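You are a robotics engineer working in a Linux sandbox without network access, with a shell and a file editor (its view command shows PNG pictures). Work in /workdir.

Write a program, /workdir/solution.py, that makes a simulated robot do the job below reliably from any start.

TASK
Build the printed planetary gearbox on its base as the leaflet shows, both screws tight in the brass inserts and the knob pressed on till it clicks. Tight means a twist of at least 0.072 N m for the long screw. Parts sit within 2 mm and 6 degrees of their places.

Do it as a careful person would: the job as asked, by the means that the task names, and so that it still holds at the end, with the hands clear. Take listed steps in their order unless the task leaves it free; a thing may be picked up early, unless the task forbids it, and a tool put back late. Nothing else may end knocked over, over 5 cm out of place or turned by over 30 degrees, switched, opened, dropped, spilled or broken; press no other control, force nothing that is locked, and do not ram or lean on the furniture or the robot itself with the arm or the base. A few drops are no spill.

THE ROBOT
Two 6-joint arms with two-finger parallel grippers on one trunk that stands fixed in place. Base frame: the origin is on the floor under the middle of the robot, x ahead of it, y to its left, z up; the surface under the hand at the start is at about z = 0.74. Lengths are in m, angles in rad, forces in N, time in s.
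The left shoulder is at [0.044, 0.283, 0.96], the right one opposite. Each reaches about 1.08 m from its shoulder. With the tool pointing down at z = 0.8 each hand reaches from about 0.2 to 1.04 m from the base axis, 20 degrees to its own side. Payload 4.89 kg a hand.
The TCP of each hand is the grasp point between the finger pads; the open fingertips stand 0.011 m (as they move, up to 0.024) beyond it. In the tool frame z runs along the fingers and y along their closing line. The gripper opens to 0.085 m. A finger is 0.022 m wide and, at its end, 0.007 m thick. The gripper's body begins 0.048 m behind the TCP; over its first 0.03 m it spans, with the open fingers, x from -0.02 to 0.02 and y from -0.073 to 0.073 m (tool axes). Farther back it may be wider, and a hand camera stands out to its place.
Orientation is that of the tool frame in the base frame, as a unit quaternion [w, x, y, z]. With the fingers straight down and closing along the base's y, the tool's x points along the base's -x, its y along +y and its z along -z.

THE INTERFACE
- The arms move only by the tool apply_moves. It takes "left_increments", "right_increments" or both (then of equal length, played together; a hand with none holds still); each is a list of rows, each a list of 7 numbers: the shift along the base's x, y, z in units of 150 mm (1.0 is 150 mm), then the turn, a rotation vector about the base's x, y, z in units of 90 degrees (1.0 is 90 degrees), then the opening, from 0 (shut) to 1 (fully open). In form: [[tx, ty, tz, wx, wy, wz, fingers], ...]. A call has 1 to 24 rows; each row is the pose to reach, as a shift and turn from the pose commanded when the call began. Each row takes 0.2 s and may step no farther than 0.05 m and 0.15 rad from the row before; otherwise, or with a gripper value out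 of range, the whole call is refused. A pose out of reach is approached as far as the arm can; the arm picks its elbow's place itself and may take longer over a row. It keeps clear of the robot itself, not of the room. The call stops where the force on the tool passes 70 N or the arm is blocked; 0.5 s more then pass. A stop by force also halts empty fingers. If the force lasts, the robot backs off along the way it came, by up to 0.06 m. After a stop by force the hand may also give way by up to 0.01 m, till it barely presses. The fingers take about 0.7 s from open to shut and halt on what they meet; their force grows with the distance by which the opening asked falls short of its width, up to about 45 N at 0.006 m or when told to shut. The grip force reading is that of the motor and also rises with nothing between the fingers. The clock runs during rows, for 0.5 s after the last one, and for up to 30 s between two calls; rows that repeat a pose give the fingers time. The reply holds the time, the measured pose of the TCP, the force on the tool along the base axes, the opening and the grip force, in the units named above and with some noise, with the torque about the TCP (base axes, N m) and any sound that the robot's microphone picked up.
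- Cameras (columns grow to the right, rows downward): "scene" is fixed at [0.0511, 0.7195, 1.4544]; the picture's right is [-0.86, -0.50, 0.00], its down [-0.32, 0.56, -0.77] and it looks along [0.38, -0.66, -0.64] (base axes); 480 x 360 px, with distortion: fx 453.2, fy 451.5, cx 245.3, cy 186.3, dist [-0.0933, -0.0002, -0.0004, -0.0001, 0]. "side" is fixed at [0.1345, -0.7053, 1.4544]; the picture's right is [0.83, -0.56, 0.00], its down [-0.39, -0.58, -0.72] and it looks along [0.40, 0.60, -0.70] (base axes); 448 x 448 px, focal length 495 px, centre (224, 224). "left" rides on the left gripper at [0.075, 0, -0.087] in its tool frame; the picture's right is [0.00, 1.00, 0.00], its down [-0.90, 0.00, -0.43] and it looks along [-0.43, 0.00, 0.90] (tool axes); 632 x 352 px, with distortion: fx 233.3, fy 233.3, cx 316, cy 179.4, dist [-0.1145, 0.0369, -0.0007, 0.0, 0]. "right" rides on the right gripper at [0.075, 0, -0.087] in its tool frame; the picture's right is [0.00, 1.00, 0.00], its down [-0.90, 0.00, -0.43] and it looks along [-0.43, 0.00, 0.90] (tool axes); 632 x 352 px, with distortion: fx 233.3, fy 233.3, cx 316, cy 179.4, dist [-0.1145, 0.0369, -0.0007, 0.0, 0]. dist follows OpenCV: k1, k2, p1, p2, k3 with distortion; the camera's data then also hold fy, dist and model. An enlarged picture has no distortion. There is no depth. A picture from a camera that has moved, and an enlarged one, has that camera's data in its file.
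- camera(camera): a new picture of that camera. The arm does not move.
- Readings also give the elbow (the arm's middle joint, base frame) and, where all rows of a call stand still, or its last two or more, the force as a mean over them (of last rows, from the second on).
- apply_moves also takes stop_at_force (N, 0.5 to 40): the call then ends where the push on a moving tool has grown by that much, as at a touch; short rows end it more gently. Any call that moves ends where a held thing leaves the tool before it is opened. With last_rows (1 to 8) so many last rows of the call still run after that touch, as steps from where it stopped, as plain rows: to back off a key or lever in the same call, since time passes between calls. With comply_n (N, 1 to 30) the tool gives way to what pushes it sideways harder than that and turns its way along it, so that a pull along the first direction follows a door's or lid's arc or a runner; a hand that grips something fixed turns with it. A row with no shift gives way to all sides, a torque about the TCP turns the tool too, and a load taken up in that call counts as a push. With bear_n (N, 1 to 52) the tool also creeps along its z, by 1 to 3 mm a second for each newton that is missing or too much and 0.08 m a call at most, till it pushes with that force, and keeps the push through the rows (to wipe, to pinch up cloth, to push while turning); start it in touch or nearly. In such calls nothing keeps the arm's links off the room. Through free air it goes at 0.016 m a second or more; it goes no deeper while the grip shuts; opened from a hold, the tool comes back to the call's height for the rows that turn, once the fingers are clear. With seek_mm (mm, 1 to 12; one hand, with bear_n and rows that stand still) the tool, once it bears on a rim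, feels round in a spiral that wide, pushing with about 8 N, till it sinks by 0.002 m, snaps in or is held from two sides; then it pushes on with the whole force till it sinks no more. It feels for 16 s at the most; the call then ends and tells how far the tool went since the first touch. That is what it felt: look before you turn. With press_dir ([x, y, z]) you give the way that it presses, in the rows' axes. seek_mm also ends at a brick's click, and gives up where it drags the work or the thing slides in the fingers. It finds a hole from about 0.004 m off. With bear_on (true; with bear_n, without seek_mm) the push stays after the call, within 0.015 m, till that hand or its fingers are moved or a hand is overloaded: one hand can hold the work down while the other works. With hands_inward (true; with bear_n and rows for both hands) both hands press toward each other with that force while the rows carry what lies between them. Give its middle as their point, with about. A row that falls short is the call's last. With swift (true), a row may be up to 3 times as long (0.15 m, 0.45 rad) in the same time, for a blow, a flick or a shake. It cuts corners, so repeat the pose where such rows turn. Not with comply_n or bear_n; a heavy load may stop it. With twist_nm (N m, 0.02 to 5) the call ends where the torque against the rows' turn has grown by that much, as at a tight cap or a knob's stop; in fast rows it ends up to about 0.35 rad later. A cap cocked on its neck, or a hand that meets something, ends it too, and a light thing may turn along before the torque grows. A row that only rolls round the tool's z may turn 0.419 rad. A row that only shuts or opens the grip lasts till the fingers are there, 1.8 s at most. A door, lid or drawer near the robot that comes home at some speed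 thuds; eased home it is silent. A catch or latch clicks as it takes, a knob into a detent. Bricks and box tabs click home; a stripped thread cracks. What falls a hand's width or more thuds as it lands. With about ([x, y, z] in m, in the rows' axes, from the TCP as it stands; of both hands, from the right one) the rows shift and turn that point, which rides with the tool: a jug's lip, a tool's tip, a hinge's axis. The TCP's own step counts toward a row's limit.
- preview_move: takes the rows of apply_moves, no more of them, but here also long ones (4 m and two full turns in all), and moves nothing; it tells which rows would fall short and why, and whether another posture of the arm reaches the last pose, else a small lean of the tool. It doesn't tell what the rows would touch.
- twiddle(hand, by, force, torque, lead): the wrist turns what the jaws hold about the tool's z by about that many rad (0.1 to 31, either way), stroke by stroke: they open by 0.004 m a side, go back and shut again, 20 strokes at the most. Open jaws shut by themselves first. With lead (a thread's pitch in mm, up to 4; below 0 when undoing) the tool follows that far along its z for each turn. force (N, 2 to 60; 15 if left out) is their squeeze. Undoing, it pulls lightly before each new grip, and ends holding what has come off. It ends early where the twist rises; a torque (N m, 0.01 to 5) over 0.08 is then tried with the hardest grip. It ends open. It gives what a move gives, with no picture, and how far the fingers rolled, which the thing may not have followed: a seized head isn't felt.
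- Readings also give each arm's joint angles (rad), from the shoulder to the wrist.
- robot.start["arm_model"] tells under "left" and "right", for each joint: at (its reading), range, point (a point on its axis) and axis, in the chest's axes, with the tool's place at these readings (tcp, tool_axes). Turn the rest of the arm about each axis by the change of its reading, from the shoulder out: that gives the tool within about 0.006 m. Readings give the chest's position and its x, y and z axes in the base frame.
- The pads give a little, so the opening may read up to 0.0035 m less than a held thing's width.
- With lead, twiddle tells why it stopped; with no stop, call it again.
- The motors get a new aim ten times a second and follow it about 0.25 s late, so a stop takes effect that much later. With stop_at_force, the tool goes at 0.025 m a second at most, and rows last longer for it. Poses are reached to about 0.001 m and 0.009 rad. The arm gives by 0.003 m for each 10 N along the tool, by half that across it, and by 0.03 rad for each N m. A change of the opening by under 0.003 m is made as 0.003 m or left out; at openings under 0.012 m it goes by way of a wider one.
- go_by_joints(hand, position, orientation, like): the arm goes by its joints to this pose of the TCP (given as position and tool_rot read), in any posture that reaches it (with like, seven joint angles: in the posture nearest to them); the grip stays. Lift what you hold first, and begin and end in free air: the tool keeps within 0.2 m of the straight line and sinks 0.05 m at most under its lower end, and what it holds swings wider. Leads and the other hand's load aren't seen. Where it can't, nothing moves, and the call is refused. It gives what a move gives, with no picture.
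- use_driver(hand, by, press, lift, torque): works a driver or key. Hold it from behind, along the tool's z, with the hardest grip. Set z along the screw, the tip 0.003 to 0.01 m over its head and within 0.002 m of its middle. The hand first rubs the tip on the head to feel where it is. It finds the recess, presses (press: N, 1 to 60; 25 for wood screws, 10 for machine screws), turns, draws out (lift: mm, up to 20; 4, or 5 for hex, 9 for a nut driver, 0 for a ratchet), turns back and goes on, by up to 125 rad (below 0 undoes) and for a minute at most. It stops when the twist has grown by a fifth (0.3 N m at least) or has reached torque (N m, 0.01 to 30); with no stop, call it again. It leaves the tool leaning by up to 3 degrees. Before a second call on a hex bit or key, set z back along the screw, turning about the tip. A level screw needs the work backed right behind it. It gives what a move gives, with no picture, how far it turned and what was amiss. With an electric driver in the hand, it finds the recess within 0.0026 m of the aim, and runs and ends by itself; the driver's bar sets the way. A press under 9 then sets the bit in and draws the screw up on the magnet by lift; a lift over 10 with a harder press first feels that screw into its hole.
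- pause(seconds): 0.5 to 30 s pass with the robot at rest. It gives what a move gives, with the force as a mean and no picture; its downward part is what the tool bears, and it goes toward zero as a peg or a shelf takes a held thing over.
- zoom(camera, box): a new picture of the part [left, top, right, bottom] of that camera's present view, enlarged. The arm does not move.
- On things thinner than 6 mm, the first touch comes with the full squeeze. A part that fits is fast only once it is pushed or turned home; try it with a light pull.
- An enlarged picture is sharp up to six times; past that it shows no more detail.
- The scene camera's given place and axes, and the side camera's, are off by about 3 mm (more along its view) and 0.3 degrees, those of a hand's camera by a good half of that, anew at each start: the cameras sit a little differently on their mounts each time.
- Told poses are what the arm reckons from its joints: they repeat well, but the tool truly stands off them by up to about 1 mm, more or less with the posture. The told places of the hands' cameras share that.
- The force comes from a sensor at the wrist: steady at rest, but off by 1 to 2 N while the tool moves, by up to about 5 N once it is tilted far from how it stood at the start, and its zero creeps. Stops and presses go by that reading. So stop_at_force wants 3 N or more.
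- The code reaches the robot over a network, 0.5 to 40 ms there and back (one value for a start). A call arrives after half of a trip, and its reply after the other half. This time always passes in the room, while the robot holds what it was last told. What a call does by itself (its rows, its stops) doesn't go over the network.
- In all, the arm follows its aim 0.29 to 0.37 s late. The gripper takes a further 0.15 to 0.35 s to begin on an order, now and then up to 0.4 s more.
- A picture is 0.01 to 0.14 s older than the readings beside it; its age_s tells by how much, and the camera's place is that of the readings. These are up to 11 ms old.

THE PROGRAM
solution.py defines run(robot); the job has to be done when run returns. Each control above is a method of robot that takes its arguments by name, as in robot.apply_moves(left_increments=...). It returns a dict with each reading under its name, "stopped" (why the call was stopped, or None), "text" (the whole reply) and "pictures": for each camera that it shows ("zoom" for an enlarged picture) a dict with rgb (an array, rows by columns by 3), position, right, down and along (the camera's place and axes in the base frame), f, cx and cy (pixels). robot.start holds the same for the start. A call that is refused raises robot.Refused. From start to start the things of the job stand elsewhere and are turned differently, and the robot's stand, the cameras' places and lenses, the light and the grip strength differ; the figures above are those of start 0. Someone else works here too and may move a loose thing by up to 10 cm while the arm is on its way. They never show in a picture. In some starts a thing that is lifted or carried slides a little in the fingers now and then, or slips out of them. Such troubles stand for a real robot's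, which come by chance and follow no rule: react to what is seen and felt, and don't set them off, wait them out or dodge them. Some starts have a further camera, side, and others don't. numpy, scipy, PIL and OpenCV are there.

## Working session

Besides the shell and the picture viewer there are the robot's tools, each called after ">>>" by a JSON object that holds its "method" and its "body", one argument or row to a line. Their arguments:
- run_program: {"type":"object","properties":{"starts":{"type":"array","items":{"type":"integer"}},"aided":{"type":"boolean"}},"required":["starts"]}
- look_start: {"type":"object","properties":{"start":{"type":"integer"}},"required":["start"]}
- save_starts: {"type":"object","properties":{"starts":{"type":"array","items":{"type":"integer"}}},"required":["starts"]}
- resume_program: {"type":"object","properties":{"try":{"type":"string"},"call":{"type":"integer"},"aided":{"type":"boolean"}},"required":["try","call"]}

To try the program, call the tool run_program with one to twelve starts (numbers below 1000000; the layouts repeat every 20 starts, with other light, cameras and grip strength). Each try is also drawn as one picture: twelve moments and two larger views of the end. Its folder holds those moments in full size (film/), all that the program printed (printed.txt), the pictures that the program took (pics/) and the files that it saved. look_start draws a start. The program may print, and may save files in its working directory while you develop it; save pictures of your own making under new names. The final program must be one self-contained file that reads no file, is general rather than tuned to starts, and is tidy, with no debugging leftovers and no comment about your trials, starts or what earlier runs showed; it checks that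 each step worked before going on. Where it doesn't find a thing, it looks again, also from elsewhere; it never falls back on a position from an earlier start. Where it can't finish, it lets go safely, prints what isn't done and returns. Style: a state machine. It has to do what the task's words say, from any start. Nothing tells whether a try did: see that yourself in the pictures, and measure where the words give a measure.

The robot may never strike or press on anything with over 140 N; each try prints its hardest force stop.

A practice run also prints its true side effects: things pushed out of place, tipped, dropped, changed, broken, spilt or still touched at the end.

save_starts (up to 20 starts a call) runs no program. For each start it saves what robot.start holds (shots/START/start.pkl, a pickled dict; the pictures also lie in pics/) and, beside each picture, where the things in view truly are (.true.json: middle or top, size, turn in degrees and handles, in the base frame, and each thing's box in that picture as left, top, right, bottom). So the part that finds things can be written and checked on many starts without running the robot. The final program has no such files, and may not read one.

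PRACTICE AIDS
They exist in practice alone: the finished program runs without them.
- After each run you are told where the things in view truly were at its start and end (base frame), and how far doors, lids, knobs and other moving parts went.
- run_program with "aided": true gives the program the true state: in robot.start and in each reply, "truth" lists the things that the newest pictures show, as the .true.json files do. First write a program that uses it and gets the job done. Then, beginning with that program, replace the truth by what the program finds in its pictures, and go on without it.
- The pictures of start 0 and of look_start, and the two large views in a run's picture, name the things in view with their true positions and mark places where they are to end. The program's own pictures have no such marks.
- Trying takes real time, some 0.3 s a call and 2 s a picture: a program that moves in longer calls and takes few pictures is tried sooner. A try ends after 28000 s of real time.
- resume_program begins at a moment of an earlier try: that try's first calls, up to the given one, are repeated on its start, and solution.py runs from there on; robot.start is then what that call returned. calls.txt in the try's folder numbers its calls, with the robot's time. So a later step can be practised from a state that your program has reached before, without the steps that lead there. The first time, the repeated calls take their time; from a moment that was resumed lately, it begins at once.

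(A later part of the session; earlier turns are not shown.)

```bash
cd /workdir && cat src/i_bench.py
```

```text
# ---------------------------------------------------------------- the workbench

SURVEY_HEIGHT = 1.12
SURVEY_STATIONS = [(x, y) for x, way in ((0.575, 1), (0.335, -1)) for y in (-0.48, -0.25, 0.0, 0.2)[::way]]
CARRIERS = (OUTPUT_CARRIER, MIDDLE_CARRIER)
PLAIN = 0.62   # the share of agreeing edges that leaves no doubt


class Bench:
    """What is known about the table, how it is found out, and the ways of the hands over it."""

    def __init__(self, robot):
        self.robot = robot
        self.left, self.right = Hand(robot, "left"), Hand(robot, "right")
        self.hand = self.left
        self.base = self.room = self.first_room = self.first_survey = None
        self.fixtures = {}   # the rack, the board and the driver's block
        self.loose = []      # the driver, and the parts that wait to be built in
        self.built = []      # parts that are home

    def things(self):
        return [self.base, *self.fixtures.values(), *self.loose, *self.built]

    def last(self, *kinds):
        return next(thing for thing in reversed(self.built) if thing.kind in kinds)

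    def blinds(self):
        """What hides the lower end of a thing that stands in a hole."""
        return [thing.blind for thing in (self.base, *self.built, self.fixtures[RACK], self.fixtures[BLOCK])]

    def relief(self, without=None):
        away = (without, self.right.load, self.left.load)
        return Relief(self.room, [thing for thing in self.things() if thing not in away])

    # ------------------------------------------------------------ getting about

    def travel(self, hand, goal):
        """Takes a hand up, across and down to a pose, as low as is clear of everything."""
        relief, lowest, ways = self.relief(), max(hand.aim[2, 3], goal[2, 3]), []
        for level in [lowest, *np.arange(lowest + 0.02, 1.2, 0.02)]:
            ends = [shift(z=level - end[2, 3]) @ end for end in (hand.aim, goal)]
            line = hand.line(*ends, 0.02)
            if all(relief.is_clear(hand, tool) for tool in [ends[0], *line]):
                ways.append(ends)
                if all(map(hand.reaches, line)):
                    ways = [ends]
                    break
        if not hand.go(*(ways[0] if ways else ends), goal, step=0.025 if hand.load else 0.04):
            raise Trouble("the hand did not get to its place")

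    def hover(self, hand, *tools):
        """Takes a hand to one of the poses, raised until it is clear there. The first is preferred, then low ones."""
        relief = self.relief()
        tools = [relief.clear_above(hand, tool) for tool in tools]
        costs = [tool[2, 3] + 0.05 * (i > 0) + 0.002 * i if hand.reaches(tool) else np.inf
                 for i, tool in enumerate(tools)]
        if min(costs) == np.inf:
            raise Trouble("the place is out of the hand's reach")
        self.travel(hand, tools[np.argmin(costs)])

    def look_at(self, point, yaw, margin, back=0.075, blinds=()):
        """A picture of a point from above, with the tool that far back from it if the arm gets there."""
        over = np.r_[point[:2], max(point[2] + 0.085, 0.86)]
        offsets = (-back, 0), (-0.04, 0.05), (-0.04, -0.05), (0, 0.06), (0, -0.06), (0.04, 0)
        self.hover(self.hand, *(pointing_down(over, yaw) @ shift(x, y) for x, y in offsets),
                   *(pointing_down(over + (x, 0, 0.04)) for x in (0.08, 0.13)))
        return self.hand.look(point, margin, blinds)

    def park(self, hand):
        raised = shift(z=max(1.13 - hand.aim[2, 3], 0)) @ hand.aim
        if not hand.go(raised, pointing_down((0.35, 0.68 * hand.side, 1.15))):
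            raise Trouble("the hand did not get out of the way")

    def use(self, hand):
        if hand is not self.hand:
            self.park(self.hand)
            self.hand = hand

    # ------------------------------------------------------------ learning the table

    def take_survey(self, aside=0.0):
        self.use(self.right)
        hand, views = self.right, []
        hand.opening = FULL_WIDTH
        hand.rise(SURVEY_HEIGHT - hand.aim[2, 3], 0.04)
        for x, y in np.add(SURVEY_STATIONS, (0.4 * aside, -aside)):
            hand.go(pointing_down((x, y, SURVEY_HEIGHT)))
            views.append(hand.look((x + 0.006, y, TABLE), 0.215))
        return Survey(views)

    def find_driver(self, survey):
        """Looks closely at the tall blue thing in a survey. Notes where its block is and returns the driver's pose."""
        for spot, _ in survey.spots(DRIVER, 2):
            views = []
            for y in (0.07, -0.07):
                self.right.go(pointing_down((spot[0] + 0.01, spot[1] + y, SURVEY_HEIGHT)))
                views.append(self.right.look([spot + 0.09 * UP, spot - 0.1 * UP], 0.065))
            places = [shift(*spot[:2], TABLE) @ spin(angle) for angle in np.arange(0, np.pi, 0.1)]
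            driver = best_fit(locate(DRIVER, views, start, doubts(5, 2, 0.03, 0.05), 3 * MM)
                              for start in best_of(DRIVER.shape, views, places, grid(0.03, 2.5 * MM), 2.5 * MM, 3))
            for view in views:
                view.blinds.append((DRIVER.shape, driver.place))
            block = locate(BLOCK, views, shift(z=TABLE - driver.place[2, 3]) @ upright(driver.place), doubts(5, 0, 0, 0.8))
            if driver.share > DRIVER.sure and block.share > BLOCK.sure:
                self.fixtures[BLOCK] = Thing(BLOCK, block.place)
                return driver.place
        raise Trouble("the driver is not to be seen in its block")

    def find_fixtures(self, survey):
        """Notes where the rack and the board are. What stands on them goes with them."""
        guesses = {RACK: survey.find(RACK)}
        guesses[BOARD] = [shift(*place[:2, 3], TABLE) @ spin(angle) @ shift(62 * MM, side * 28 * MM)
                          for place in survey.find(BEARING) for angle in np.arange(0, 2 * np.pi, 0.05)
                          for side in (-1, 1)]
        for kind, poses in guesses.items():
            if not poses:
                continue
            found, known = survey.measure(kind, poses, 3 * MM), self.fixtures.get(kind)
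            if known is None:
                self.fixtures[kind] = Thing(kind, found.place)
            elif found.share > survey.measure(kind, [known.place]).share + 0.1:
                for thing in self.loose:
                    if height_map([known])[map_cells(thing.centre)] > 0:
                        thing.place = found.place @ inverse(known.place) @ thing.place
                known.place = found.place

    def find_things(self, survey, driver, kinds):
        """Notes the driver, what stands in the rack, the parts of these kinds, and whatever else is there."""
        for kind in (RACK, BOARD):
            self.fixtures[kind].place = survey.measure(kind, [self.fixtures[kind].place]).place
        self.loose = [Thing(kind, self.fixtures[RACK].place @ shift(x * MM, 0, 6 * MM))
                      for kind, x in zip((DOWEL, DOWEL, SCREW, SCREW), RACK_SLOTS)]
        self.loose.append(Thing(DRIVER, driver))
        for kind in kinds:
            self.loose += [Thing(kind, place) for place in survey.find(kind, sum(step.kind is kind for step in STEPS))]
        self.room = Room(survey, self.things())

    def calibrate(self, hand):
        """Finds out how a hand's camera truly sits, from views of the bare base."""
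        self.use(hand)
        top, relief, views = self.base.top, self.relief(), []
        for yaw, back, height in ((0, -0.075, 0.13), (0, 0.02, 0.09), (0.7, 0, 0.18), (1.4, -0.06, 0.1), (-1, 0, 0.1)):
            tool = relief.clear_above(hand, pointing_down(top + UP * height, -hand.side * yaw) @ shift(back))
            if hand.reaches(tool):
                self.travel(hand, tool)
                views.append(hand.look(top, 0.05))
        if len(views) < 3:
            raise Trouble("the base is out of the hand's reach")
        mount, place = calibrate(views, BASE.shape, self.base.place)
        if fit(BASE.shape, views, place, doubts(0.1, 0.1)).share < 0.5:
            raise Trouble("the base is not where it was")
        hand.mount, self.base.place = mount, place

    def inspect(self, part, point):
        """Looks closely, from three sides, for a part that lies near a point."""
        kind, relief = part.kind, self.relief(part)
        over = pointing_down((point[0] + 0.075, point[1], 0.9))
        if not relief.allows(self.hand, over):
            self.use(self.right if relief.allows(self.right, over) or point[1] < 0 else self.left)
        self.hand.opening = FULL_WIDTH
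        grounds = relief.grounds(point, kind.size / 2)
        target = np.r_[point[:2], TABLE + grounds[0] * MM + kind.width / 2]
        blinds = [] if kind.stands else self.blinds()
        views = [self.look_at(target, yaw * self.hand.side, 0.65 * kind.size + 0.025, back, blinds)
                 for yaw, back in ((0, 0.075), (-0.6, 0.0), (0.9, 0.01))]
        if kind.stands:
            return rummage(kind, views, target, grounds)
        return max(rummage(kind, views, target, []), find_rod(kind, views, relief, target), key=lambda found: found.share)

    def likely_places(self, part, aside):
        """The points at which a lost part may be: where it was, what a new survey shows, and on the gearbox."""
        kind = part.kind
        yield part.centre
        survey = self.take_survey(aside)
        self.find_fixtures(survey)
        self.room = Room(survey, self.things())
        ignored = (height_map([self.base]) > 0) | (self.first_room.guessed > TABLE + 0.06)
        points = [carry(place, UP * kind.height / 2) for place in survey.find(kind, 8)] if kind.mark else []
        points = [point for point in points if not ignored[map_cells(point)] and self.is_unclaimed(part, point)][:3]
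        if aside == 0:
            points += [point for point, _ in survey.changes(self.first_survey, kind, ignored, 6)]
        yield from [*points, self.base.top, part.centre]

    def is_unclaimed(self, part, point):
        """Whether no other thing of the part's kind is known to be at a point."""
        kind = part.kind
        return all(np.linalg.norm(point[:2] - thing.centre[:2]) > kind.width / 2 + 2 * MM
                   or abs(point[2] - thing.centre[2]) > max(kind.height, 20 * MM)
                   for thing in self.things() if thing.kind is kind and thing is not part)

    def hunt(self, part, aside):
        """The pose of a part that is not where it was known to be."""
        finds = []
        for point in self.likely_places(part, aside):
            try:
                found = self.inspect(part, point)
            except Trouble:
                continue
            if found.share > part.kind.sure and self.is_unclaimed(part, carry(found.place, UP * part.kind.height / 2)):
                finds.append(found)
                if found.share > min(part.kind.sure + 0.15, PLAIN):
                    break
        if not finds:
            raise Trouble("it is not to be seen")
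        return max(finds, key=lambda found: found.share).place

    # ------------------------------------------------------------ the gearbox

    def stack_shape(self):
        """The base with those of its parts that cannot turn or shift on it."""
        shape, back = BASE.shape, inverse(self.base.place)
        for thing in self.built:
            offset = carry(back, thing.place[:3, 3])
            if thing.kind in (BEARING, RING, COVER):
                shape = shape.plus(thing.kind.shape, offset * UP)
            elif thing.kind in CARRIERS:
                shape = shape.plus(Shape().cylinder(23, 16, 35), offset * UP)
        return shape

    def deck(self):
        """The uppermost of the gearbox's square parts."""
        return [thing for thing in (self.base, *self.built) if thing.kind in (BASE, RING, COVER)][-1]

    def move_stack(self, place):
        change = place @ inverse(self.base.place)
        for thing in (self.base, *self.built):
            thing.place = change @ thing.place

    def measure_stack(self, hand):
        """Looks at the gearbox and brings its pose up to date. Returns the picture."""
        view, shape = hand.look_past(self.deck().top, 0.05), self.stack_shape()
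        shape = shape.above(self.deck().place[2, 3] - TABLE - 0.5 * MM)
        found = locate(BASE, [view], self.base.place, doubts(3, 0, 0, 0.04), shape=shape)
        if found.share < BASE.sure:
            self.base.lost = True
            raise Trouble("the gearbox is not where it was")
        self.move_stack(found.place)
        return view

    def find_stack(self):
        """Looks for the gearbox from high up, all round where it was."""
        hand, shape, views = self.hand, self.stack_shape(), []
        for y in (-0.04, 0.04):
            self.hover(hand, shift(0.12, y, 0.17) @ pointing_down(self.deck().top))
            views.append(hand.look_past(self.deck().top, 0.18))
        places = [self.base.place @ spin(angle) for angle in np.arange(-1.5, 1.6, 0.1)]
        starts = best_of(shape, views, places, grid(0.12, 4 * MM), 4 * MM, 3)
        found = best_fit(locate(BASE, views, start, doubts(5, 0, 0, 0.08), shape=shape)
                         for start in [self.base.place, *starts])
        if found.share < BASE.sure:
            raise Trouble("the gearbox is not to be seen")
        self.move_stack(found.place)
        self.base.lost = False
```

```bash
cd /workdir && sed -n 1,290p src/j_build.py
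```

```text
# ---------------------------------------------------------------- the job

HOVER = 0.075
TOOTH = np.pi / 6
BIT = UP * 5 * MM      # the bit's point in the driver's frame
THREAD = 4 * MM        # how far a screw sinks until it is tight
PECKS = 9              # tries to get a part in before it is measured anew
PATIENCE = 9           # troubles in one step before the job is given up


def grip_styles(kind):
    """The ways in which the pads may lie on a thing, the plainest first: cost, and the tool in the thing's frame."""
    full, tip, styles = kind.middle[2] - kind.tips, tip_length(kind.width), []
    for angle in np.arange(-24, 25) * 0.125:
        margins = [0.011] + [margin for margin in (0.007, 0.0045, 0.003, 0.0016) if angle]
        for margin, side in sorted({(margin, side * (margin < 0.011)) for margin in margins for side in (-1, 1)}):
            depth = full if margin == 0.011 else min(full, margin)
            tool = pose(kind.middle) @ lean(angle) @ DOWN @ shift(side * (0.011 - margin), 0, depth - tip)
            beyond = max(kind.tips - carry(tool, [(-0.011, 0, tip), (0.011, 0, tip)])[:, 2].min(), 0)
            unseen = angle < 0 and not kind.stands   # the camera could not tell where a rod's end is
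            styles.append((10 * abs(angle) + 0.6 * beyond / MM + 0.5 * (0.011 / margin - 1) + 3 * unseen, tool))
    return sorted(styles, key=lambda style: style[0])


def grip_frames(thing):
    """The thing's pose, turned about its axis in the ways in which the jaws can close on it."""
    kind, place = thing.kind, thing.place
    if kind in (RING, COVER, DRIVER):
        angles = np.arange(0, 2 * np.pi, kind.period if tilt_of(place) < 0.5 else np.pi / 2)
    else:
        angles = np.arange(24) * np.pi / 12 + np.arctan2(place[2, 1], place[2, 0]) * (tilt_of(place) > 0.01)
    return [frame for frame in (place @ spin(angle) for angle in angles) if abs(frame[2, 1]) < 0.4]


def grip_width(kind):
    return max(kind.width + (12 if kind.period else 8) * MM, 14 * MM)


def free_width(kind):
    return max(kind.width + 5 * MM, 12.5 * MM)


def drawn_back(tool, height):
    return shift(z=height) @ tool @ shift(z=-0.05)


class Builder(Bench):
    """The state machine. Each state is a method that returns the name of the next state."""

    def __init__(self, robot):
        super().__init__(robot)
        self.index = 0
        self.troubles = 0
        self.part = None       # the thing being worked with
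        self.approach = None   # the tool pose that grips it
        self.goal = None       # its pose when it is home
        self.early = 0.0       # how far above that the hand has to let it go
        self.entrance = None   # its pose just before it goes in
        self.failed = []       # hands and tool poses that did not work in this step
        self.slack_screws = []
        self.steadying = False

    @property
    def step(self):
        return STEPS[min(self.index, len(STEPS) - 1)]

    def run(self, state="survey"):
        while state:
            try:
                state = getattr(self, state)()
            except (Trouble, self.robot.Refused) as trouble:
                print(f"{self.step.name}: {trouble}")
                self.troubles += 1
                state = "recover" if self.troubles < PATIENCE else "give_up"

    # ------------------------------------------------------------ learning the table

    def survey(self):
        self.right.rise(max(SURVEY_HEIGHT - self.right.aim[2, 3], 0), 0.04)
        survey = self.take_survey(0.03 * (self.troubles % 3))
        bases, self.fixtures = survey.find(BASE), {}
        driver = self.find_driver(survey)
        self.find_fixtures(survey)
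        if not bases or len(self.fixtures) < 3:
            raise Trouble("the base or a stand of the kit is not to be seen")
        self.base = Thing(BASE, bases[0])
        self.find_things(survey, driver, [])
        self.calibrate(self.right)
        for view in survey.views:
            view.correct(self.right.mount)
        self.find_things(survey, driver, [BEARING, *CARRIERS, PLANET, RING, SUN, COVER, KNOB])
        self.calibrate(self.left)
        self.first_survey, self.first_room, self.troubles = survey, self.room, 0
        return "choose"

    def search(self):
        part, aside = self.part, 0.04 * (self.troubles % 3 == 2)
        part.place = self.find_driver(self.take_survey(aside)) if part.kind is DRIVER else self.hunt(part, aside)
        part.lost = False
        return "choose"

    # ------------------------------------------------------------ taking a part

    def distrust(self, hand, tool):
        """The cost of trying again what has failed."""
        return sum(2 + 5 * (np.linalg.norm(tool - other) < 0.5) for failer, other in self.failed
                   if failer is hand and apart(tool, other) < 0.05)

    def best_grasp(self, thing, hands, near=None):
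        """The cost, hand and tool pose of the best way to grip a thing."""
        relief, width, frames = self.relief(thing), grip_width(thing.kind), grip_frames(thing)
        seat = pointing_down(self.seat_of(self.step)[:3, 3] + UP * (thing.kind.tips + 0.024))
        handicaps = {hand: 2 * (hand is not self.hand) + (hand is self.left) + 20 * (not relief.allows(hand, seat))
                     for hand in hands}
        best = np.inf, None, None
        for style_cost, style in grip_styles(thing.kind):
            if style_cost > best[0]:
                break
            for frame, hand in itertools.product(frames, hands):
                tool = frame @ style
                cost = style_cost + 10 * abs(frame[2, 1]) + handicaps[hand]
                if tool[2, 2] > -0.45 or cost > best[0]:
                    continue
                cost += hand.strain(tool) + self.distrust(hand, tool)
                cost += 0 if near is None else 8 * np.linalg.norm(tool - near)
                if cost < best[0] and hand.reaches(tool @ shift(z=-HOVER)) and relief.allows(hand, tool):
                    cost += max(relief.cramp(hand, tool @ shift(z=-back), width) for back in (0, 0.015, 0.04))
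                    best = min(best, (cost, hand, tool), key=lambda option: option[0])
        return best

    def choose(self):
        """Picks the part for the step, and the hand and the grip that suit it best."""
        if self.index == len(STEPS):
            return "finish"
        kind = self.step.kind
        if not any(thing.kind is kind for thing in self.loose):
            self.loose.append(Thing(kind, shift(*self.base.top[:2], TABLE), lost=True))
        parts = [thing for thing in self.loose if thing.kind is kind]
        self.part = next((thing for thing in parts if thing.lost), None)
        if self.part:
            return "search"
        plans, hands = [], [self.right] if kind is DRIVER else [self.left, self.right]
        for thing in parts:
            flips = int(kind.either_way and tilt_of(thing.place) > 1.2)
            for thing.place in [thing.place] + [thing.place @ shift(z=kind.height) @ lean(np.pi)] * flips:
                plans.append((*self.best_grasp(thing, hands), thing, thing.place))
        _, hand, self.approach, self.part, self.part.place = min(plans, key=lambda plan: plan[0])
        if hand is None:
            self.part.lost = True
            raise Trouble("no hand reaches it")
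        self.use(hand)
        return "pick"

    def measure_part(self):
        """Measures the part from above and from where the hand will come."""
        hand, part, kind = self.hand, self.part, self.part.kind
        is_tilted = tilt_of(part.place) > 0.2
        in_hole = not (kind.stands or is_tilted)
        blinds, relief = self.blinds() if in_hole else [], self.relief(part)
        margin = 0.7 * (kind.size if is_tilted else kind.width) + 0.015
        views = [self.look_at(part.top if in_hole else part.centre, hand.heading(self.approach), margin, blinds=blinds)]
        self.travel(hand, self.approach @ shift(z=-HOVER))
        views.append(hand.look(part.middle, margin + min(kind.height, 0.08) / 6, blinds))
        if in_hole:
            found = locate(kind, views, part.place, doubts(5, 0.7, 0.02, 0.1 if kind.period else 0))
        elif kind.stands:
            found = locate(kind, views, part.place, doubts(5, 0.7 + 1.3 * is_tilted, 0.3, 0.1 * bool(kind.period or is_tilted)))
        else:
            found = trace(kind, views, relief, part.centre, np.arctan2(part.place[1, 2], part.place[0, 2]))
        if kind.stands and found.share < min(kind.sure + 0.15, PLAIN):
            other = rummage(kind, views, part.centre, relief.grounds(part.centre, kind.size / 2))
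            found = other if other.beats(found) else found
        if found.share < kind.sure or not self.is_unclaimed(part, carry(found.place, UP * kind.height / 2)):
            part.lost = True
            raise Trouble("it is not where it was")
        place = found.place
        part.place = upright(place @ pose(kind.middle)) @ pose(-kind.middle) if tilt_of(place) < 0.1 else place
        if kind.teeth:
            part.place = to_tooth(kind, views, part.place)

    def pick(self):
        hand, part, kind = self.hand, self.part, self.part.kind
        hand.opening = grip_width(kind)
        self.failed.append((hand, self.approach))
        self.measure_part()
        self.failed.pop()
        tool = self.best_grasp(part, [hand], self.approach)[2]
        if tool is None or np.linalg.norm(tool - self.approach) > 0.5:
            raise Trouble("it does not lie as it seemed to")
        self.failed.append((hand, tool))
        hull = carry(inverse(tool) @ part.place, kind.hull)
        near = tool @ shift(z=-min(tip_length(kind.width) - hull[:, 2].min() + 4 * MM, HOVER))
        if not hand.go(near):
            raise Trouble("the hand did not get to it")
        hand.settle(near, UP * tip_length(kind.width), 0.5 * MM)
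        if not hand.go(shift(*(hand.aim - near)[:2, 3]) @ tool, step=3 * MM, stop_at_force=5):
            if np.linalg.norm((hand.tool - tool)[:3, 3]) > 1.8 * MM:
                raise Trouble("the fingers met something")
        hand.set_fingers(kind.width - 3 * MM if kind is BEARING else 0)
        if not max(kind.width - 4 * MM, hand.opening + 1.5 * MM) < hand.width < kind.width + 2 * MM:
            part.lost = True
            raise Trouble("the fingers did not close on it")
        self.failed.pop()
        hand.take(part)
        hand.rise(0.04 if kind.stands else 0.075, 8 * MM)
        hand.measure_grasp()
        return "carry"

    # ------------------------------------------------------------ building it in

    def seat_of(self, step):
        if step.kind is DRIVER:
            return self.fixtures[BLOCK].place
        x, y = np.multiply(PINS[step.spot] if step.kind is PLANET else step.spot, MM)
        if step.kind is PLANET:
            x, y, _ = carry(inverse(self.base.place) @ self.last(*CARRIERS).place, (x, y, 0))
        return self.base.place @ shift(x, y, step.seat)

    def turns_at(self, step):
        """The poses at its seat that the step's part may take. Gears are turned so that their teeth mesh."""
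        seat, kind = self.seat_of(step), step.kind
        first, pitch = 0, kind.period if kind in (RING, COVER, DRIVER) else np.pi / 24
        if kind in (PLANET, MIDDLE_CARRIER, SUN):
            driven = yaw_of(inverse(self.base.place) @ self.last(*CARRIERS).place)
            first, pitch = (TOOTH / 2 - 2 * driven if kind is PLANET else 4 * driven), TOOTH
        return [seat @ spin(first + angle) for angle in np.arange(0, 2 * np.pi - 1e-6, pitch)]

    def best_goal(self, goals, slack, extra_cost):
        """Of poses for the held part the one that suits the hand best: cost, pose, and how early to let go."""
        hand, relief, best = self.hand, self.relief(), (np.inf, None, 0)
        for goal, early in itertools.product(goals, np.linspace(0, slack, 6)):
            tool = shift(z=early) @ goal @ inverse(hand.grasp)
            cost = hand.strain(tool) + 6 * early / slack + extra_cost(goal)
            if cost < best[0] and hand.reaches(shift(z=0.1) @ tool) and relief.allows(hand, tool):
                cost += relief.cramp(hand, shift(z=0.5 * MM) @ tool, free_width(self.part.kind))
                best = min(best, (cost, goal, early), key=lambda option: option[0])
        return best

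    def awkwardness(self, goal):
        """The middle carrier's pins are kept away from the dowels; the driver goes back as it stood."""
        if self.part.kind is MIDDLE_CARRIER:
            return 8 * abs(wrap(yaw_of(inverse(self.base.place) @ goal) - np.pi / 4 - np.pi / 6, np.pi / 3))
        if self.part.kind is DRIVER:
            return 10 * abs(yaw_of(inverse(self.part.place) @ goal))
        return 0

    def measure_carrier(self, view):
        top, count = self.last(*CARRIERS), self.step.spot
        shape = top.kind.shape
        for pin in range(count):
            shape = shape.plus(PLANET.shape, np.r_[PINS[pin], 0] * MM + UP * (top.kind.height - 11 * MM))
        top.place = locate(top.kind, [view], top.place, doubts(2, 0.1, 0.002, 0.5), 2 * MM, shape).place
        for pin in range(count):
            self.built[pin - count].place = self.seat_of(STEPS[self.index - count + pin])

    def dowel_drift(self, view):
        """How far the dowels' tops stand from where they would if the dowels did not lean in their holes."""
        view.blinds += [thing.blind for thing in (self.base, *self.built) if thing.kind in (BASE, RING)]
        drifts = []
        for dowel in (thing for thing in self.built if thing.kind is DOWEL):
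            found = fit(DOWEL.shape, [view], dowel.place, doubts(0.1, 0.3, 0.02), pivot=UP * 0.01)
            drifts.append((carry(found.place, UP * DOWEL.height) - dowel.top)[:2] * (found.share > DOWEL.sure))
        return np.mean(drifts, axis=0)

    def measure_block(self):
        block = self.fixtures[BLOCK]
        found = locate(BLOCK, [self.hand.look_past(block.top, 0.05)], block.place, doubts(3, 0, 0, 0.03), 8 * MM)
        if found.share < BLOCK.sure:
            raise Trouble("the block is not where it was")
        block.place = found.place

    def carry(self):
        """Holds the part over its place, so far back that the camera sees both, and measures both."""
        hand, step, kind = self.hand, self.step, self.part.kind
        leaning = np.arccos(np.clip(-hand.grasp[2, 2], -1, 1))
        if kind is DRIVER and self.slack_screws and leaning < 0.12:
            return "drive" if self.steadying else "steady"
        cost, self.goal, self.early = self.best_goal(self.turns_at(step), 0.85 * step.slack, self.awkwardness)
        if kind.stands and leaning > 0.1 and (cost > 25 or (kind.teeth and leaning > 0.6)):
            return "set_down"
        if self.goal is None:
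            raise Trouble("the hand does not reach its place")
        over = shift(z=step.entry + 0.045) @ self.goal @ inverse(hand.grasp)
        self.hover(hand, over @ shift(-min(kind.width / 2 + 11 * MM, 0.04)), shift(z=0.03) @ over)
        hand.measure_grasp()
        drift = 0, 0
        if kind is DRIVER:
            self.measure_block()
        else:
            view = self.measure_stack(hand)
```

```bash
cd /workdir && sed -n 290,550p src/j_build.py; cat dev/wrap.py; cat dev/drops.py
```

```text
            view = self.measure_stack(hand)
            if kind is PLANET:
                self.measure_carrier(view)
            elif kind in (RING, COVER):
                drift = self.dowel_drift(view)
        self.goal = min(self.turns_at(step), key=lambda goal: np.linalg.norm(goal - self.goal))
        self.entrance = shift(*drift, step.entry + 3 * MM) @ self.goal
        return "insert"

    def turned(self, tool, angle):
        """A tool pose, turned about the axis of the part that is held."""
        pivot = pose((tool @ self.hand.grasp)[:3, 3])
        return pivot @ spin(angle) @ inverse(pivot) @ tool

    def insert(self):
        """Lowers the part. Where it is stopped, it is eased in or lifted a little and tried close by."""
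        hand, step = self.hand, self.step
        above = self.entrance @ inverse(hand.grasp)
        hand.go(shift(z=max((hand.aim - above)[2, 3], 0)) @ above, step=0.02)
        if not hand.go(above, step=5 * MM, stop_at_force=5):
            raise Trouble("it met something on the way down")
        hand.settle(above, hand.grasp[:3, 3], 0.35 * MM)
        depth = self.early - (5 * MM if self.early == 0 or step.press else 2 * MM)
        home = aim = shift(*(hand.aim - above)[:2, 3], depth) @ self.goal @ inverse(hand.grasp)
        for attempt in range(PECKS):
            hand.go(aim, step=1.5 * MM, stop_at_force=5)
            enough = min(self.early + (1.3 + attempt) * MM, step.slack)
            if (hand.held - self.goal)[2, 3] < (step.slack + 0.15 * MM * attempt if step.press else enough):
                return "release"
            if step.press and attempt % 2 == 0:
                hand.bear(10, 4)
                hand.go(hand.tool)
            elif step.twist and attempt % 2 == 0:
                leaning = shift(z=(hand.tool - aim)[2, 3] - 1 * MM) @ aim
                hand.play([self.turned(leaning, step.twist * np.sin(t)) for t in np.linspace(0, 2 * np.pi, 24)])
            else:
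                hand.rise(3 * MM)
                angle, radius = 2.4 * attempt + self.troubles, (0.7 + 0.08 * attempt) * (1 + self.troubles / 5) * MM
                aim = shift(radius * np.cos(angle), radius * np.sin(angle)) @ self.turned(home, np.sin(2 * attempt) / 70)
                hand.go(shift(z=(hand.aim - aim)[2, 3]) @ aim)
        raise Trouble("it does not go in")

    def let_go(self, place):
        hand = self.hand
        hand.load.place, hand.load = place, None
        hand.set_fingers(free_width(self.part.kind))
        hand.rise(0.03, 8 * MM)

    def release(self):
        self.let_go(self.goal)
        return "press" if self.step.press else "check"

    def press(self):
        """Pushes the part home with the fingertips."""
        hand, part = self.hand, self.part
        hand.opening = 12.5 * MM
        down = pointing_down(part.top + UP * tip_length(hand.opening), hand.heading(hand.aim))
        hand.go(shift(z=0.03) @ down, shift(z=9 * MM) @ down, step=8 * MM)
        hand.go(shift(z=-5 * MM) @ down, step=1.5 * MM, stop_at_force=5)
        hand.bear(self.step.press)
        if part.kind is KNOB and "click" not in hand.heard:
            hand.bear(50)
        hand.go(shift(z=0.03) @ down, step=0.01)
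        return "check"

    def check(self):
        """Makes sure that the part is home, from other sides too if the first look leaves a doubt."""
        hand, part, kind = self.hand, self.part, self.part.kind
        margin, blinds = 0.65 * kind.width + 0.015, self.blinds()
        play = 5 if kind is DRIVER else 1   # the driver may lean in its block
        doubt = doubts(0.3 * play ** 2, 3, 0.02, 0.3 if kind.period else 0)
        hand.rise(0.03)
        views = [hand.look(part.top, margin, blinds)]
        for yaw in (0.8, -0.8, None):
            place, share, _ = locate(kind, views, part.place, doubt, 2 * MM * play)
            if share > 0.6 * kind.sure and abs((place - part.place)[2, 3]) < 1.6 * MM * play and tilt_of(place) < 0.07:
                break
            if yaw is None:
                part.lost = True
                raise Trouble("it does not sit in its place")
            views.append(self.look_at(part.top, yaw, margin, 0.0, blinds))
            doubt[:2] = 1 * MM * play
        if kind in (*CARRIERS, DRIVER):
            part.place = upright(place @ pose(kind.middle)) @ pose(-kind.middle)
        if kind is DRIVER:
            return "check_screws"
        if kind is SCREW:
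            self.slack_screws.append(part)
        self.loose.remove(part)
        self.built.append(part)
        return "advance"

    def advance(self):
        self.index, self.troubles, self.failed = self.index + 1, 0, []
        self.left.heard = self.right.heard = ""
        return "choose"

    def lower_to(self, place, early=0.0):
        """Stands the held part at a pose and lets it go, unless something is in the way."""
        hand = self.hand
        tool = shift(z=early) @ place @ inverse(hand.grasp)
        self.hover(hand, shift(z=0.02) @ tool)
        hand.go(shift(z=-2 * MM) @ tool, step=3 * MM, stop_at_force=4)
        if (hand.tool - tool)[2, 3] > 0.015:
            raise Trouble("there is something in the way")
        self.let_go(place)

    def set_down(self):
        """Puts the part on a free spot of the table, as upright as the hand can, to be gripped anew."""
        hand, part = self.hand, self.part
        frame = hand.grasp @ spin(np.arctan2(-hand.grasp[1, 0], hand.grasp[1, 1]))
        leaning = np.arctan2(-frame[2, 0], -frame[2, 2])
        goals = [spin(yaw) @ lean(tilt * np.sign(leaning)) @ inverse(frame) @ hand.grasp
                 for tilt in np.arange(0, abs(leaning) + 0.01, 0.15) for yaw in np.arange(12) * np.pi / 6]
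        goals = [shift(z=TABLE - carry(goal, part.kind.hull)[:, 2].min()) @ goal for goal in goals]
        options = [self.best_goal([shift(*spot[:2]) @ goal for goal in goals], 5 * MM, lambda goal: 9 * tilt_of(goal))
                   for spot in self.relief().free_spots((0.42, 0.05 * hand.side), 4)]
        _, goal, early = min(enumerate(options), key=lambda option: option[0] + option[1][0])[1]
        if goal is None:
            raise Trouble("there is no place to put it down")
        self.lower_to(goal, early)
        part.lost, self.troubles = tilt_of(goal) > 0.2, self.troubles + 1
        return "choose" if self.troubles < PATIENCE else "give_up"

    # ------------------------------------------------------------ tightening

    def withdraw_driver(self):
        hand = self.right
        self.hover(hand, shift(z=0.1) @ self.part.place @ inverse(hand.grasp))

    def steady(self):
        """Stands the left hand's shut fingers on the base plate, so that the driver cannot spin the gearbox."""
        hand, relief, options = self.left, self.relief(), []
        toward = unit((hand.shoulder - self.base.top) * (1, 1, 0) + (0, 0.3, 0))
        spots = carry(self.base.place, [(x * MM, y * MM, 0.01) for x in (-49, 49) for y in (-24, 0, 24)])
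        for spot, heading, angle in itertools.product(spots, np.arange(24) * np.pi / 12, (0.5, 0.6, 0.75)):
            tool = pose(spot) @ spin(heading) @ lean(-angle) @ DOWN @ shift(-0.011, 0, -tip_length(0))
            away, handy = -spin(heading)[:3, 0] @ (spot - self.base.top), -spin(heading)[:3, 0] @ toward
            if away > 0.02 and handy > 0.2 and hand.reaches(drawn_back(tool, 0.06)) and relief.allows(hand, tool):
                cost = relief.cramp(hand, shift(z=2 * MM) @ tool, 0) + self.distrust(hand, tool)
                options.append((cost - 40 * away - 4 * handy + 3 * abs(angle - 0.6), tool))
        if not options:
            raise Trouble("the left hand cannot hold the base")
        tool, hand.opening = min(options, key=lambda option: option[0])[1], FULL_WIDTH
        stance = inverse(self.base.place) @ tool
        self.withdraw_driver()
        self.steadying = True
        self.failed.append((hand, tool))
        self.hover(hand, drawn_back(tool, 0.06))
        self.measure_stack(hand)
        tool, hand.opening = self.base.place @ stance, 0
        if hand.go(drawn_back(tool, 0.01), shift(z=0.01) @ tool, step=0.01, stop_at_force=6):
            hand.go(shift(z=-5 * MM) @ tool, step=2 * MM, stop_at_force=5)
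        if np.linalg.norm((hand.tool - tool)[:3, 3]) > 4 * MM:
            raise Trouble("the left hand did not get to the base plate")
        self.failed.pop()
        hand.bear(22, bear_on=True)
        return "drive"

    def stop_steadying(self):
        if self.steadying:
            hand = self.left
            if self.right.load:
                self.withdraw_driver()
            hand.go(shift(z=0.01) @ hand.tool, drawn_back(hand.tool, 0.06), step=0.01)
            self.park(hand)
            self.steadying = False

    def drive(self):
        """Tightens a screw. The driver's camera side is turned away from the hand that steadies."""
        hand, screw = self.right, self.slack_screws[0]
        bearing = spin(yaw_of(pointing_down((0, 0, 0), np.pi / 2) @ hand.grasp)) @ pose(-BIT)
        self.hover(hand, pose(screw.top + UP * 0.03) @ bearing @ inverse(hand.grasp))
        hand.measure_grasp()
        self.measure_stack(hand)
        found = locate(SCREW, [hand.look_past(screw.top, 0.025)], screw.place, doubts(1, 0.3), 2 * MM, SCREW_HEAD)
        head = carry(found.place, UP * SCREW.height) if found.share > SCREW.sure else screw.top
        above = pose(head + UP * 5 * MM) @ bearing @ inverse(hand.grasp)
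        if not hand.go(shift(z=0.02) @ above, above, step=5 * MM, stop_at_force=6):
            raise Trouble("the bit met something")
        hand.settle(above, carry(hand.grasp, BIT), 0.4 * MM)
        reply = self.robot.use_driver(hand=hand.name, by=60, press=14, lift=4, torque=0.3)
        hand.read(reply)
        hand.aim = hand.tool
        hand.rise(0.03, 0.01)
        if "twist has grown" not in str(reply["stopped"]):
            raise Trouble("the driver did not run the screw tight")
        self.slack_screws.remove(screw)
        if not self.slack_screws:
            self.stop_steadying()
        return "carry"

    def check_screws(self):
        """Makes sure, in slanting views from two sides, that both heads have come down on the cover."""
        screws, blinds = [thing for thing in self.built if thing.kind is SCREW], [self.last(COVER).blind]
        self.hand.opening, views = FULL_WIDTH, []
        for yaw in (0.8, -0.8):
            self.look_at(self.last(SUN).top, yaw, 0.04, -0.01)
            self.measure_stack(self.hand)
            views.append([self.hand.look(screw.top, 0.02, blinds) for screw in screws])
        for screw, sights in zip(screws, zip(*views)):
            raised, sunk = (fit(SCREW_HEAD, sights, shift(z=-depth) @ screw.place, doubts(0.5, 0.7))
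                            for depth in (0, THREAD))
            if raised.beats(sunk) and screw not in self.slack_screws:
                self.slack_screws.append(screw)
        if self.slack_screws:
            raise Trouble("a screw is not down")
        return "advance"

    # ------------------------------------------------------------ when things go wrong, and the end

    def back_off(self):
        """Gets the hands out of touch with the work."""
        hand, step = self.hand, self.step
        self.left.rest()
        self.right.rest()
        if hand.load:
            hand.rise(max(TABLE + step.seat + step.entry + 5 * MM - hand.held[2, 3], 0), 4 * MM)
        else:
            hand.set_fingers(max(hand.opening, grip_width(step.kind)))
            hand.go(hand.aim @ shift(z=-0.04), step=0.01)
        self.stop_steadying()

    def recover(self):
        if self.first_survey is None:
            return "survey"
        self.back_off()
        if self.base.lost:
            self.find_stack()
        if self.hand.load:
            return "set_down" if self.troubles % 3 == 0 and self.part.kind.stands else "carry"
        return "choose"

    def give_up(self):
        """Puts what is held back where it came from, or else on a free spot."""
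        if self.troubles > PATIENCE + 3:
            return "report"
        if self.first_survey is not None:
            self.back_off()
        if self.hand.load and self.troubles > PATIENCE:
            return "set_down"
        if self.hand.load:
            self.lower_to(self.part.place)
        return "finish"

    def finish(self):
        self.park(self.hand)
        return "report"

    def report(self):
        left = [step.name for step in STEPS[self.index:]]
        print("Not done: " + "; ".join(left) if left else "The gearbox is built.")


def run(robot):
    Builder(robot).run()
"""dev wrapper: logs calls and fits, saves overlays and the state at every transition"""
import sys, os, time, pickle, traceback, io, copyreg
sys.path.insert(0,'/workdir/dev')
import dv; from dv import G, np, cv2, show, overlay, mont
class Proxy:
    def __init__(s,robot,n=0): s._r=robot; s.n=n; s.start=robot.start; s.Refused=robot.Refused; s.t=0
    def __getattr__(s,name):
        f=getattr(s._r,name)
        def call(**k):
            r=f(**k); s.n+=1; s.t=r.get('t',s.t)
            extra=[l for l in r['text'].split('\n') if l and not l.startswith(('t:','left','right','chest'))]
            extra=[l for l in extra if 'by as much as was asked' not in l]
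            if name!='zoom' and extra: print('      #%d %s: %s'%(s.n,name,' | '.join(extra)[:400]))
            return r
        return call
KINDS={v.name:v for v in vars(G).values() if isinstance(v,G.Kind)}
class Pick(pickle.Pickler):
    def persistent_id(s,o):
        if isinstance(o,Proxy): return 'robot'
        if isinstance(o,G.Kind): return 'kind:'+o.name
        if isinstance(o,G.Room):
            if not hasattr(o,'_file'):
                o._file='room%d.pkl'%s.n; pickle.dump({k:v for k,v in vars(o).items()},open(o._file,'wb'))
            return 'room:'+o._file
        if isinstance(o,G.Survey):
            if not hasattr(o,'_file'):
                o._file='survey%d.pkl'%s.n
                for v in o.views: v.softened={}
                pickle.dump(o.views,open(o._file,'wb'))
            return 'surv:'+o._file
def unpick(path,robot):
    class U(pickle.Unpickler):
        def persistent_load(s,p):
            if p=='robot': return robot
            if p.startswith('kind:'): return KINDS[p[5:]]
            if p.startswith('surv:'): return G.Survey(pickle.load(open(os.path.join(os.path.dirname(path),p[5:]),'rb')))
            r=G.Room.__new__(G.Room); r.__dict__.update(pickle.load(open(os.path.join(os.path.dirname(path),p[5:]),'rb'))); del r._file; return r
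    return U(open(path,'rb')).load()
def instrument(R,verbose=1):
    shots=[]; depth=[0]
    def logged(name,fn,get):
        def f(*a,**k):
            depth[0]+=1
            try: out=fn(*a,**k)
            finally: depth[0]-=1
            if depth[0]==0:
                shape,views,place=get(a,k); caller=sys._getframe(1).f_code.co_name
                d=(out[0][:3,3]-place[:3,3])*1e3
                print('    %-14s #%d %s share %.2f  moved %5.2f %5.2f %5.2f'%(caller,R.n,show(out[0]),out[1],*d))
                for v in views[-2:]:
                    im=overlay(v,shape,out[0],crop=250); cv2.putText(im,'%d %s %.2f'%(R.n,caller[:13],out[1]),(2,12),0,0.42,(0,255,255),1,cv2.LINE_AA); shots.append(im)
            return out
        return f
    def quiet(fn):
        def f(*a,**k):
            depth[0]+=1
            try: return fn(*a,**k)
            finally: depth[0]-=1
        return f
    G.fit=logged('fit',G.fit,lambda a,k:(a[0],a[1],a[2]))
    G.locate=logged('locate',G.locate,lambda a,k:(k.get('shape') or (a[5] if len(a)>5 else a[0].shape),a[1],a[2]))
    G.rummage=logged('rummage',G.rummage,lambda a,k:(a[0].shape,a[1],G.pose(a[2])))
    fh=G.fit_held
    def held(kind,views,tool,grasp):
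        depth[0]+=1
        try: out=fh(kind,views,tool,grasp)
        finally: depth[0]-=1
        d=(G.carry(G.inverse(tool)@out[0].place,kind.middle)-G.carry(grasp,kind.middle))*1e3
        print('    %-14s #%d %s share %.2f  in tool %5.2f %5.2f %5.2f %s'%('grasp',R.n,show(out[0].place),out[0].share,*d,'MOVED' if out[1] else ''))
        for v in views:
            im=overlay(v,kind.shape,out[0].place,crop=250); cv2.putText(im,'%d grasp %.2f'%(R.n,out[0].share),(2,12),0,0.42,(0,255,255),1,cv2.LINE_AA); shots.append(im)
        return out
    G.fit_held=held
    G.calibrate=quiet(G.calibrate); G.Survey.measure=quiet(G.Survey.measure)
    play=G.Hand.play
    def logplay(s,poses,**o):
        ok=False
        try:
            ok=play(s,poses,**o); return ok
        finally:
            f=sys._getframe(1); names=[]
            while f and len(names)<2 and f.f_code.co_filename.endswith('_all.py'): names.append(f.f_code.co_name); f=f.f_back
            if verbose>1 or (verbose and (o or not ok or 'travel' not in names)) :
                e=(s.tool[:3,3]-poses[-1][:3,3])*1e3
                print('      %-20s #%d %s %s err %5.1f %5.1f %5.1f F %5.1f %5.1f %5.1f w %.1f %s'%('<'.join(names),R.n,s.name[0],show(s.tool@G.DOWN),*e,*s.force,s.width*1e3,'' if ok else 'STOP'))
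    G.Hand.play=logplay
    return shots
def main(robot,resume=None,stop=None,verbose=1,hook=None,limit=5400):
    out=sys.stdout; sys.stdout=open('log.txt','w',buffering=1); err=''
    print(os.getcwd()); R=Proxy(robot); shots=instrument(R,verbose); t0=time.time(); c0=time.process_time()
    if resume:
        state,B,R.n=unpick(resume,R)
    else: state,B='survey',G.Builder(R)
    if hook: state=hook(B,state) or state
    for name,fn in list(vars(G.Builder).items()):
        if name in STATES:
            def mk(name,fn):
                def f(self):
                    if (stop and stop(self,name)) or time.time()-t0>limit or os.path.exists('/workdir/STOP') or os.path.exists('STOP'): raise KeyboardInterrupt
                    with open('state%04d.pkl'%R.n,'wb') as fh:
                        p=Pick(fh); p.n=R.n; p.dump((name,self,R.n))
                    print('== %s [%s] call %d t=%.0f real %.0f cpu %.0f'%(name,G.STEPS[min(self.index,len(G.STEPS)-1)].name,R.n,R.t,time.time()-t0,time.process_time()-c0))
                    out=fn(self)
                    if name=='survey':
                        for t in self.things(): print('   ',t.kind.name,show(t.place))
                        for h in (self.right,self.left): print('    mount',h.name,h.mount*1e3)
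                    if name=='choose' and out=='pick': print('    plan',self.hand.name,show(self.approach@G.DOWN),'part',show(self.part.place))
                    return out
                return f
            setattr(G.Builder,name,mk(name,fn))
    try: B.run(state)
    except KeyboardInterrupt: print('stopped as asked')
    except Exception as e: traceback.print_exc(file=sys.stdout); err=repr(e)[:150]
    for k in range(0,len(shots),30): mont(shots[k:k+30],'fits%d.jpg'%(k//30),6)
    import resource
    msg='END index %d calls %d real %.0f cpu %.0f mem %d %s'%(B.index,R.n,time.time()-t0,time.process_time()-c0,resource.getrusage(resource.RUSAGE_SELF).ru_maxrss//1024,err)
    print(msg); sys.stdout=out; print(msg)
STATES=set('survey search choose pick carry insert release press check set_down steady drive check_screws recover give_up finish report'.split())
"""practice of the recovery: the part of one step is let fall on purpose on its way"""
import sys,os; sys.path.insert(0,'/workdir/dev')
import wrap as W
from dv import G,np
def main(robot,plan,**kw):
    N=int(os.getcwd().split('start')[-1]); first,drops,last=plan[N]
    drops=dict(drops); carry=G.Builder.carry; survey=G.Builder.survey
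    def new_survey(B):
        out=survey(B); B.index=first; return out
    def new_carry(B):
        if B.index in drops:
            f=drops.pop(B.index); h=B.hand
            goal=G.shift(*(B.seat_of(B.step)-h.held)[:2,3]*f)@h.aim
            B.hover(h,goal); print('DROP at',W.show(h.held))
            keep,load=h.opening,h.load; h.load=None; h.set_fingers(h.width+0.008); h.load=load; h.set_fingers(keep)
        return carry(B)
    G.Builder.survey=new_survey; G.Builder.carry=new_carry
    W.main(robot,stop=lambda B,name:B.index>last,**kw)
```

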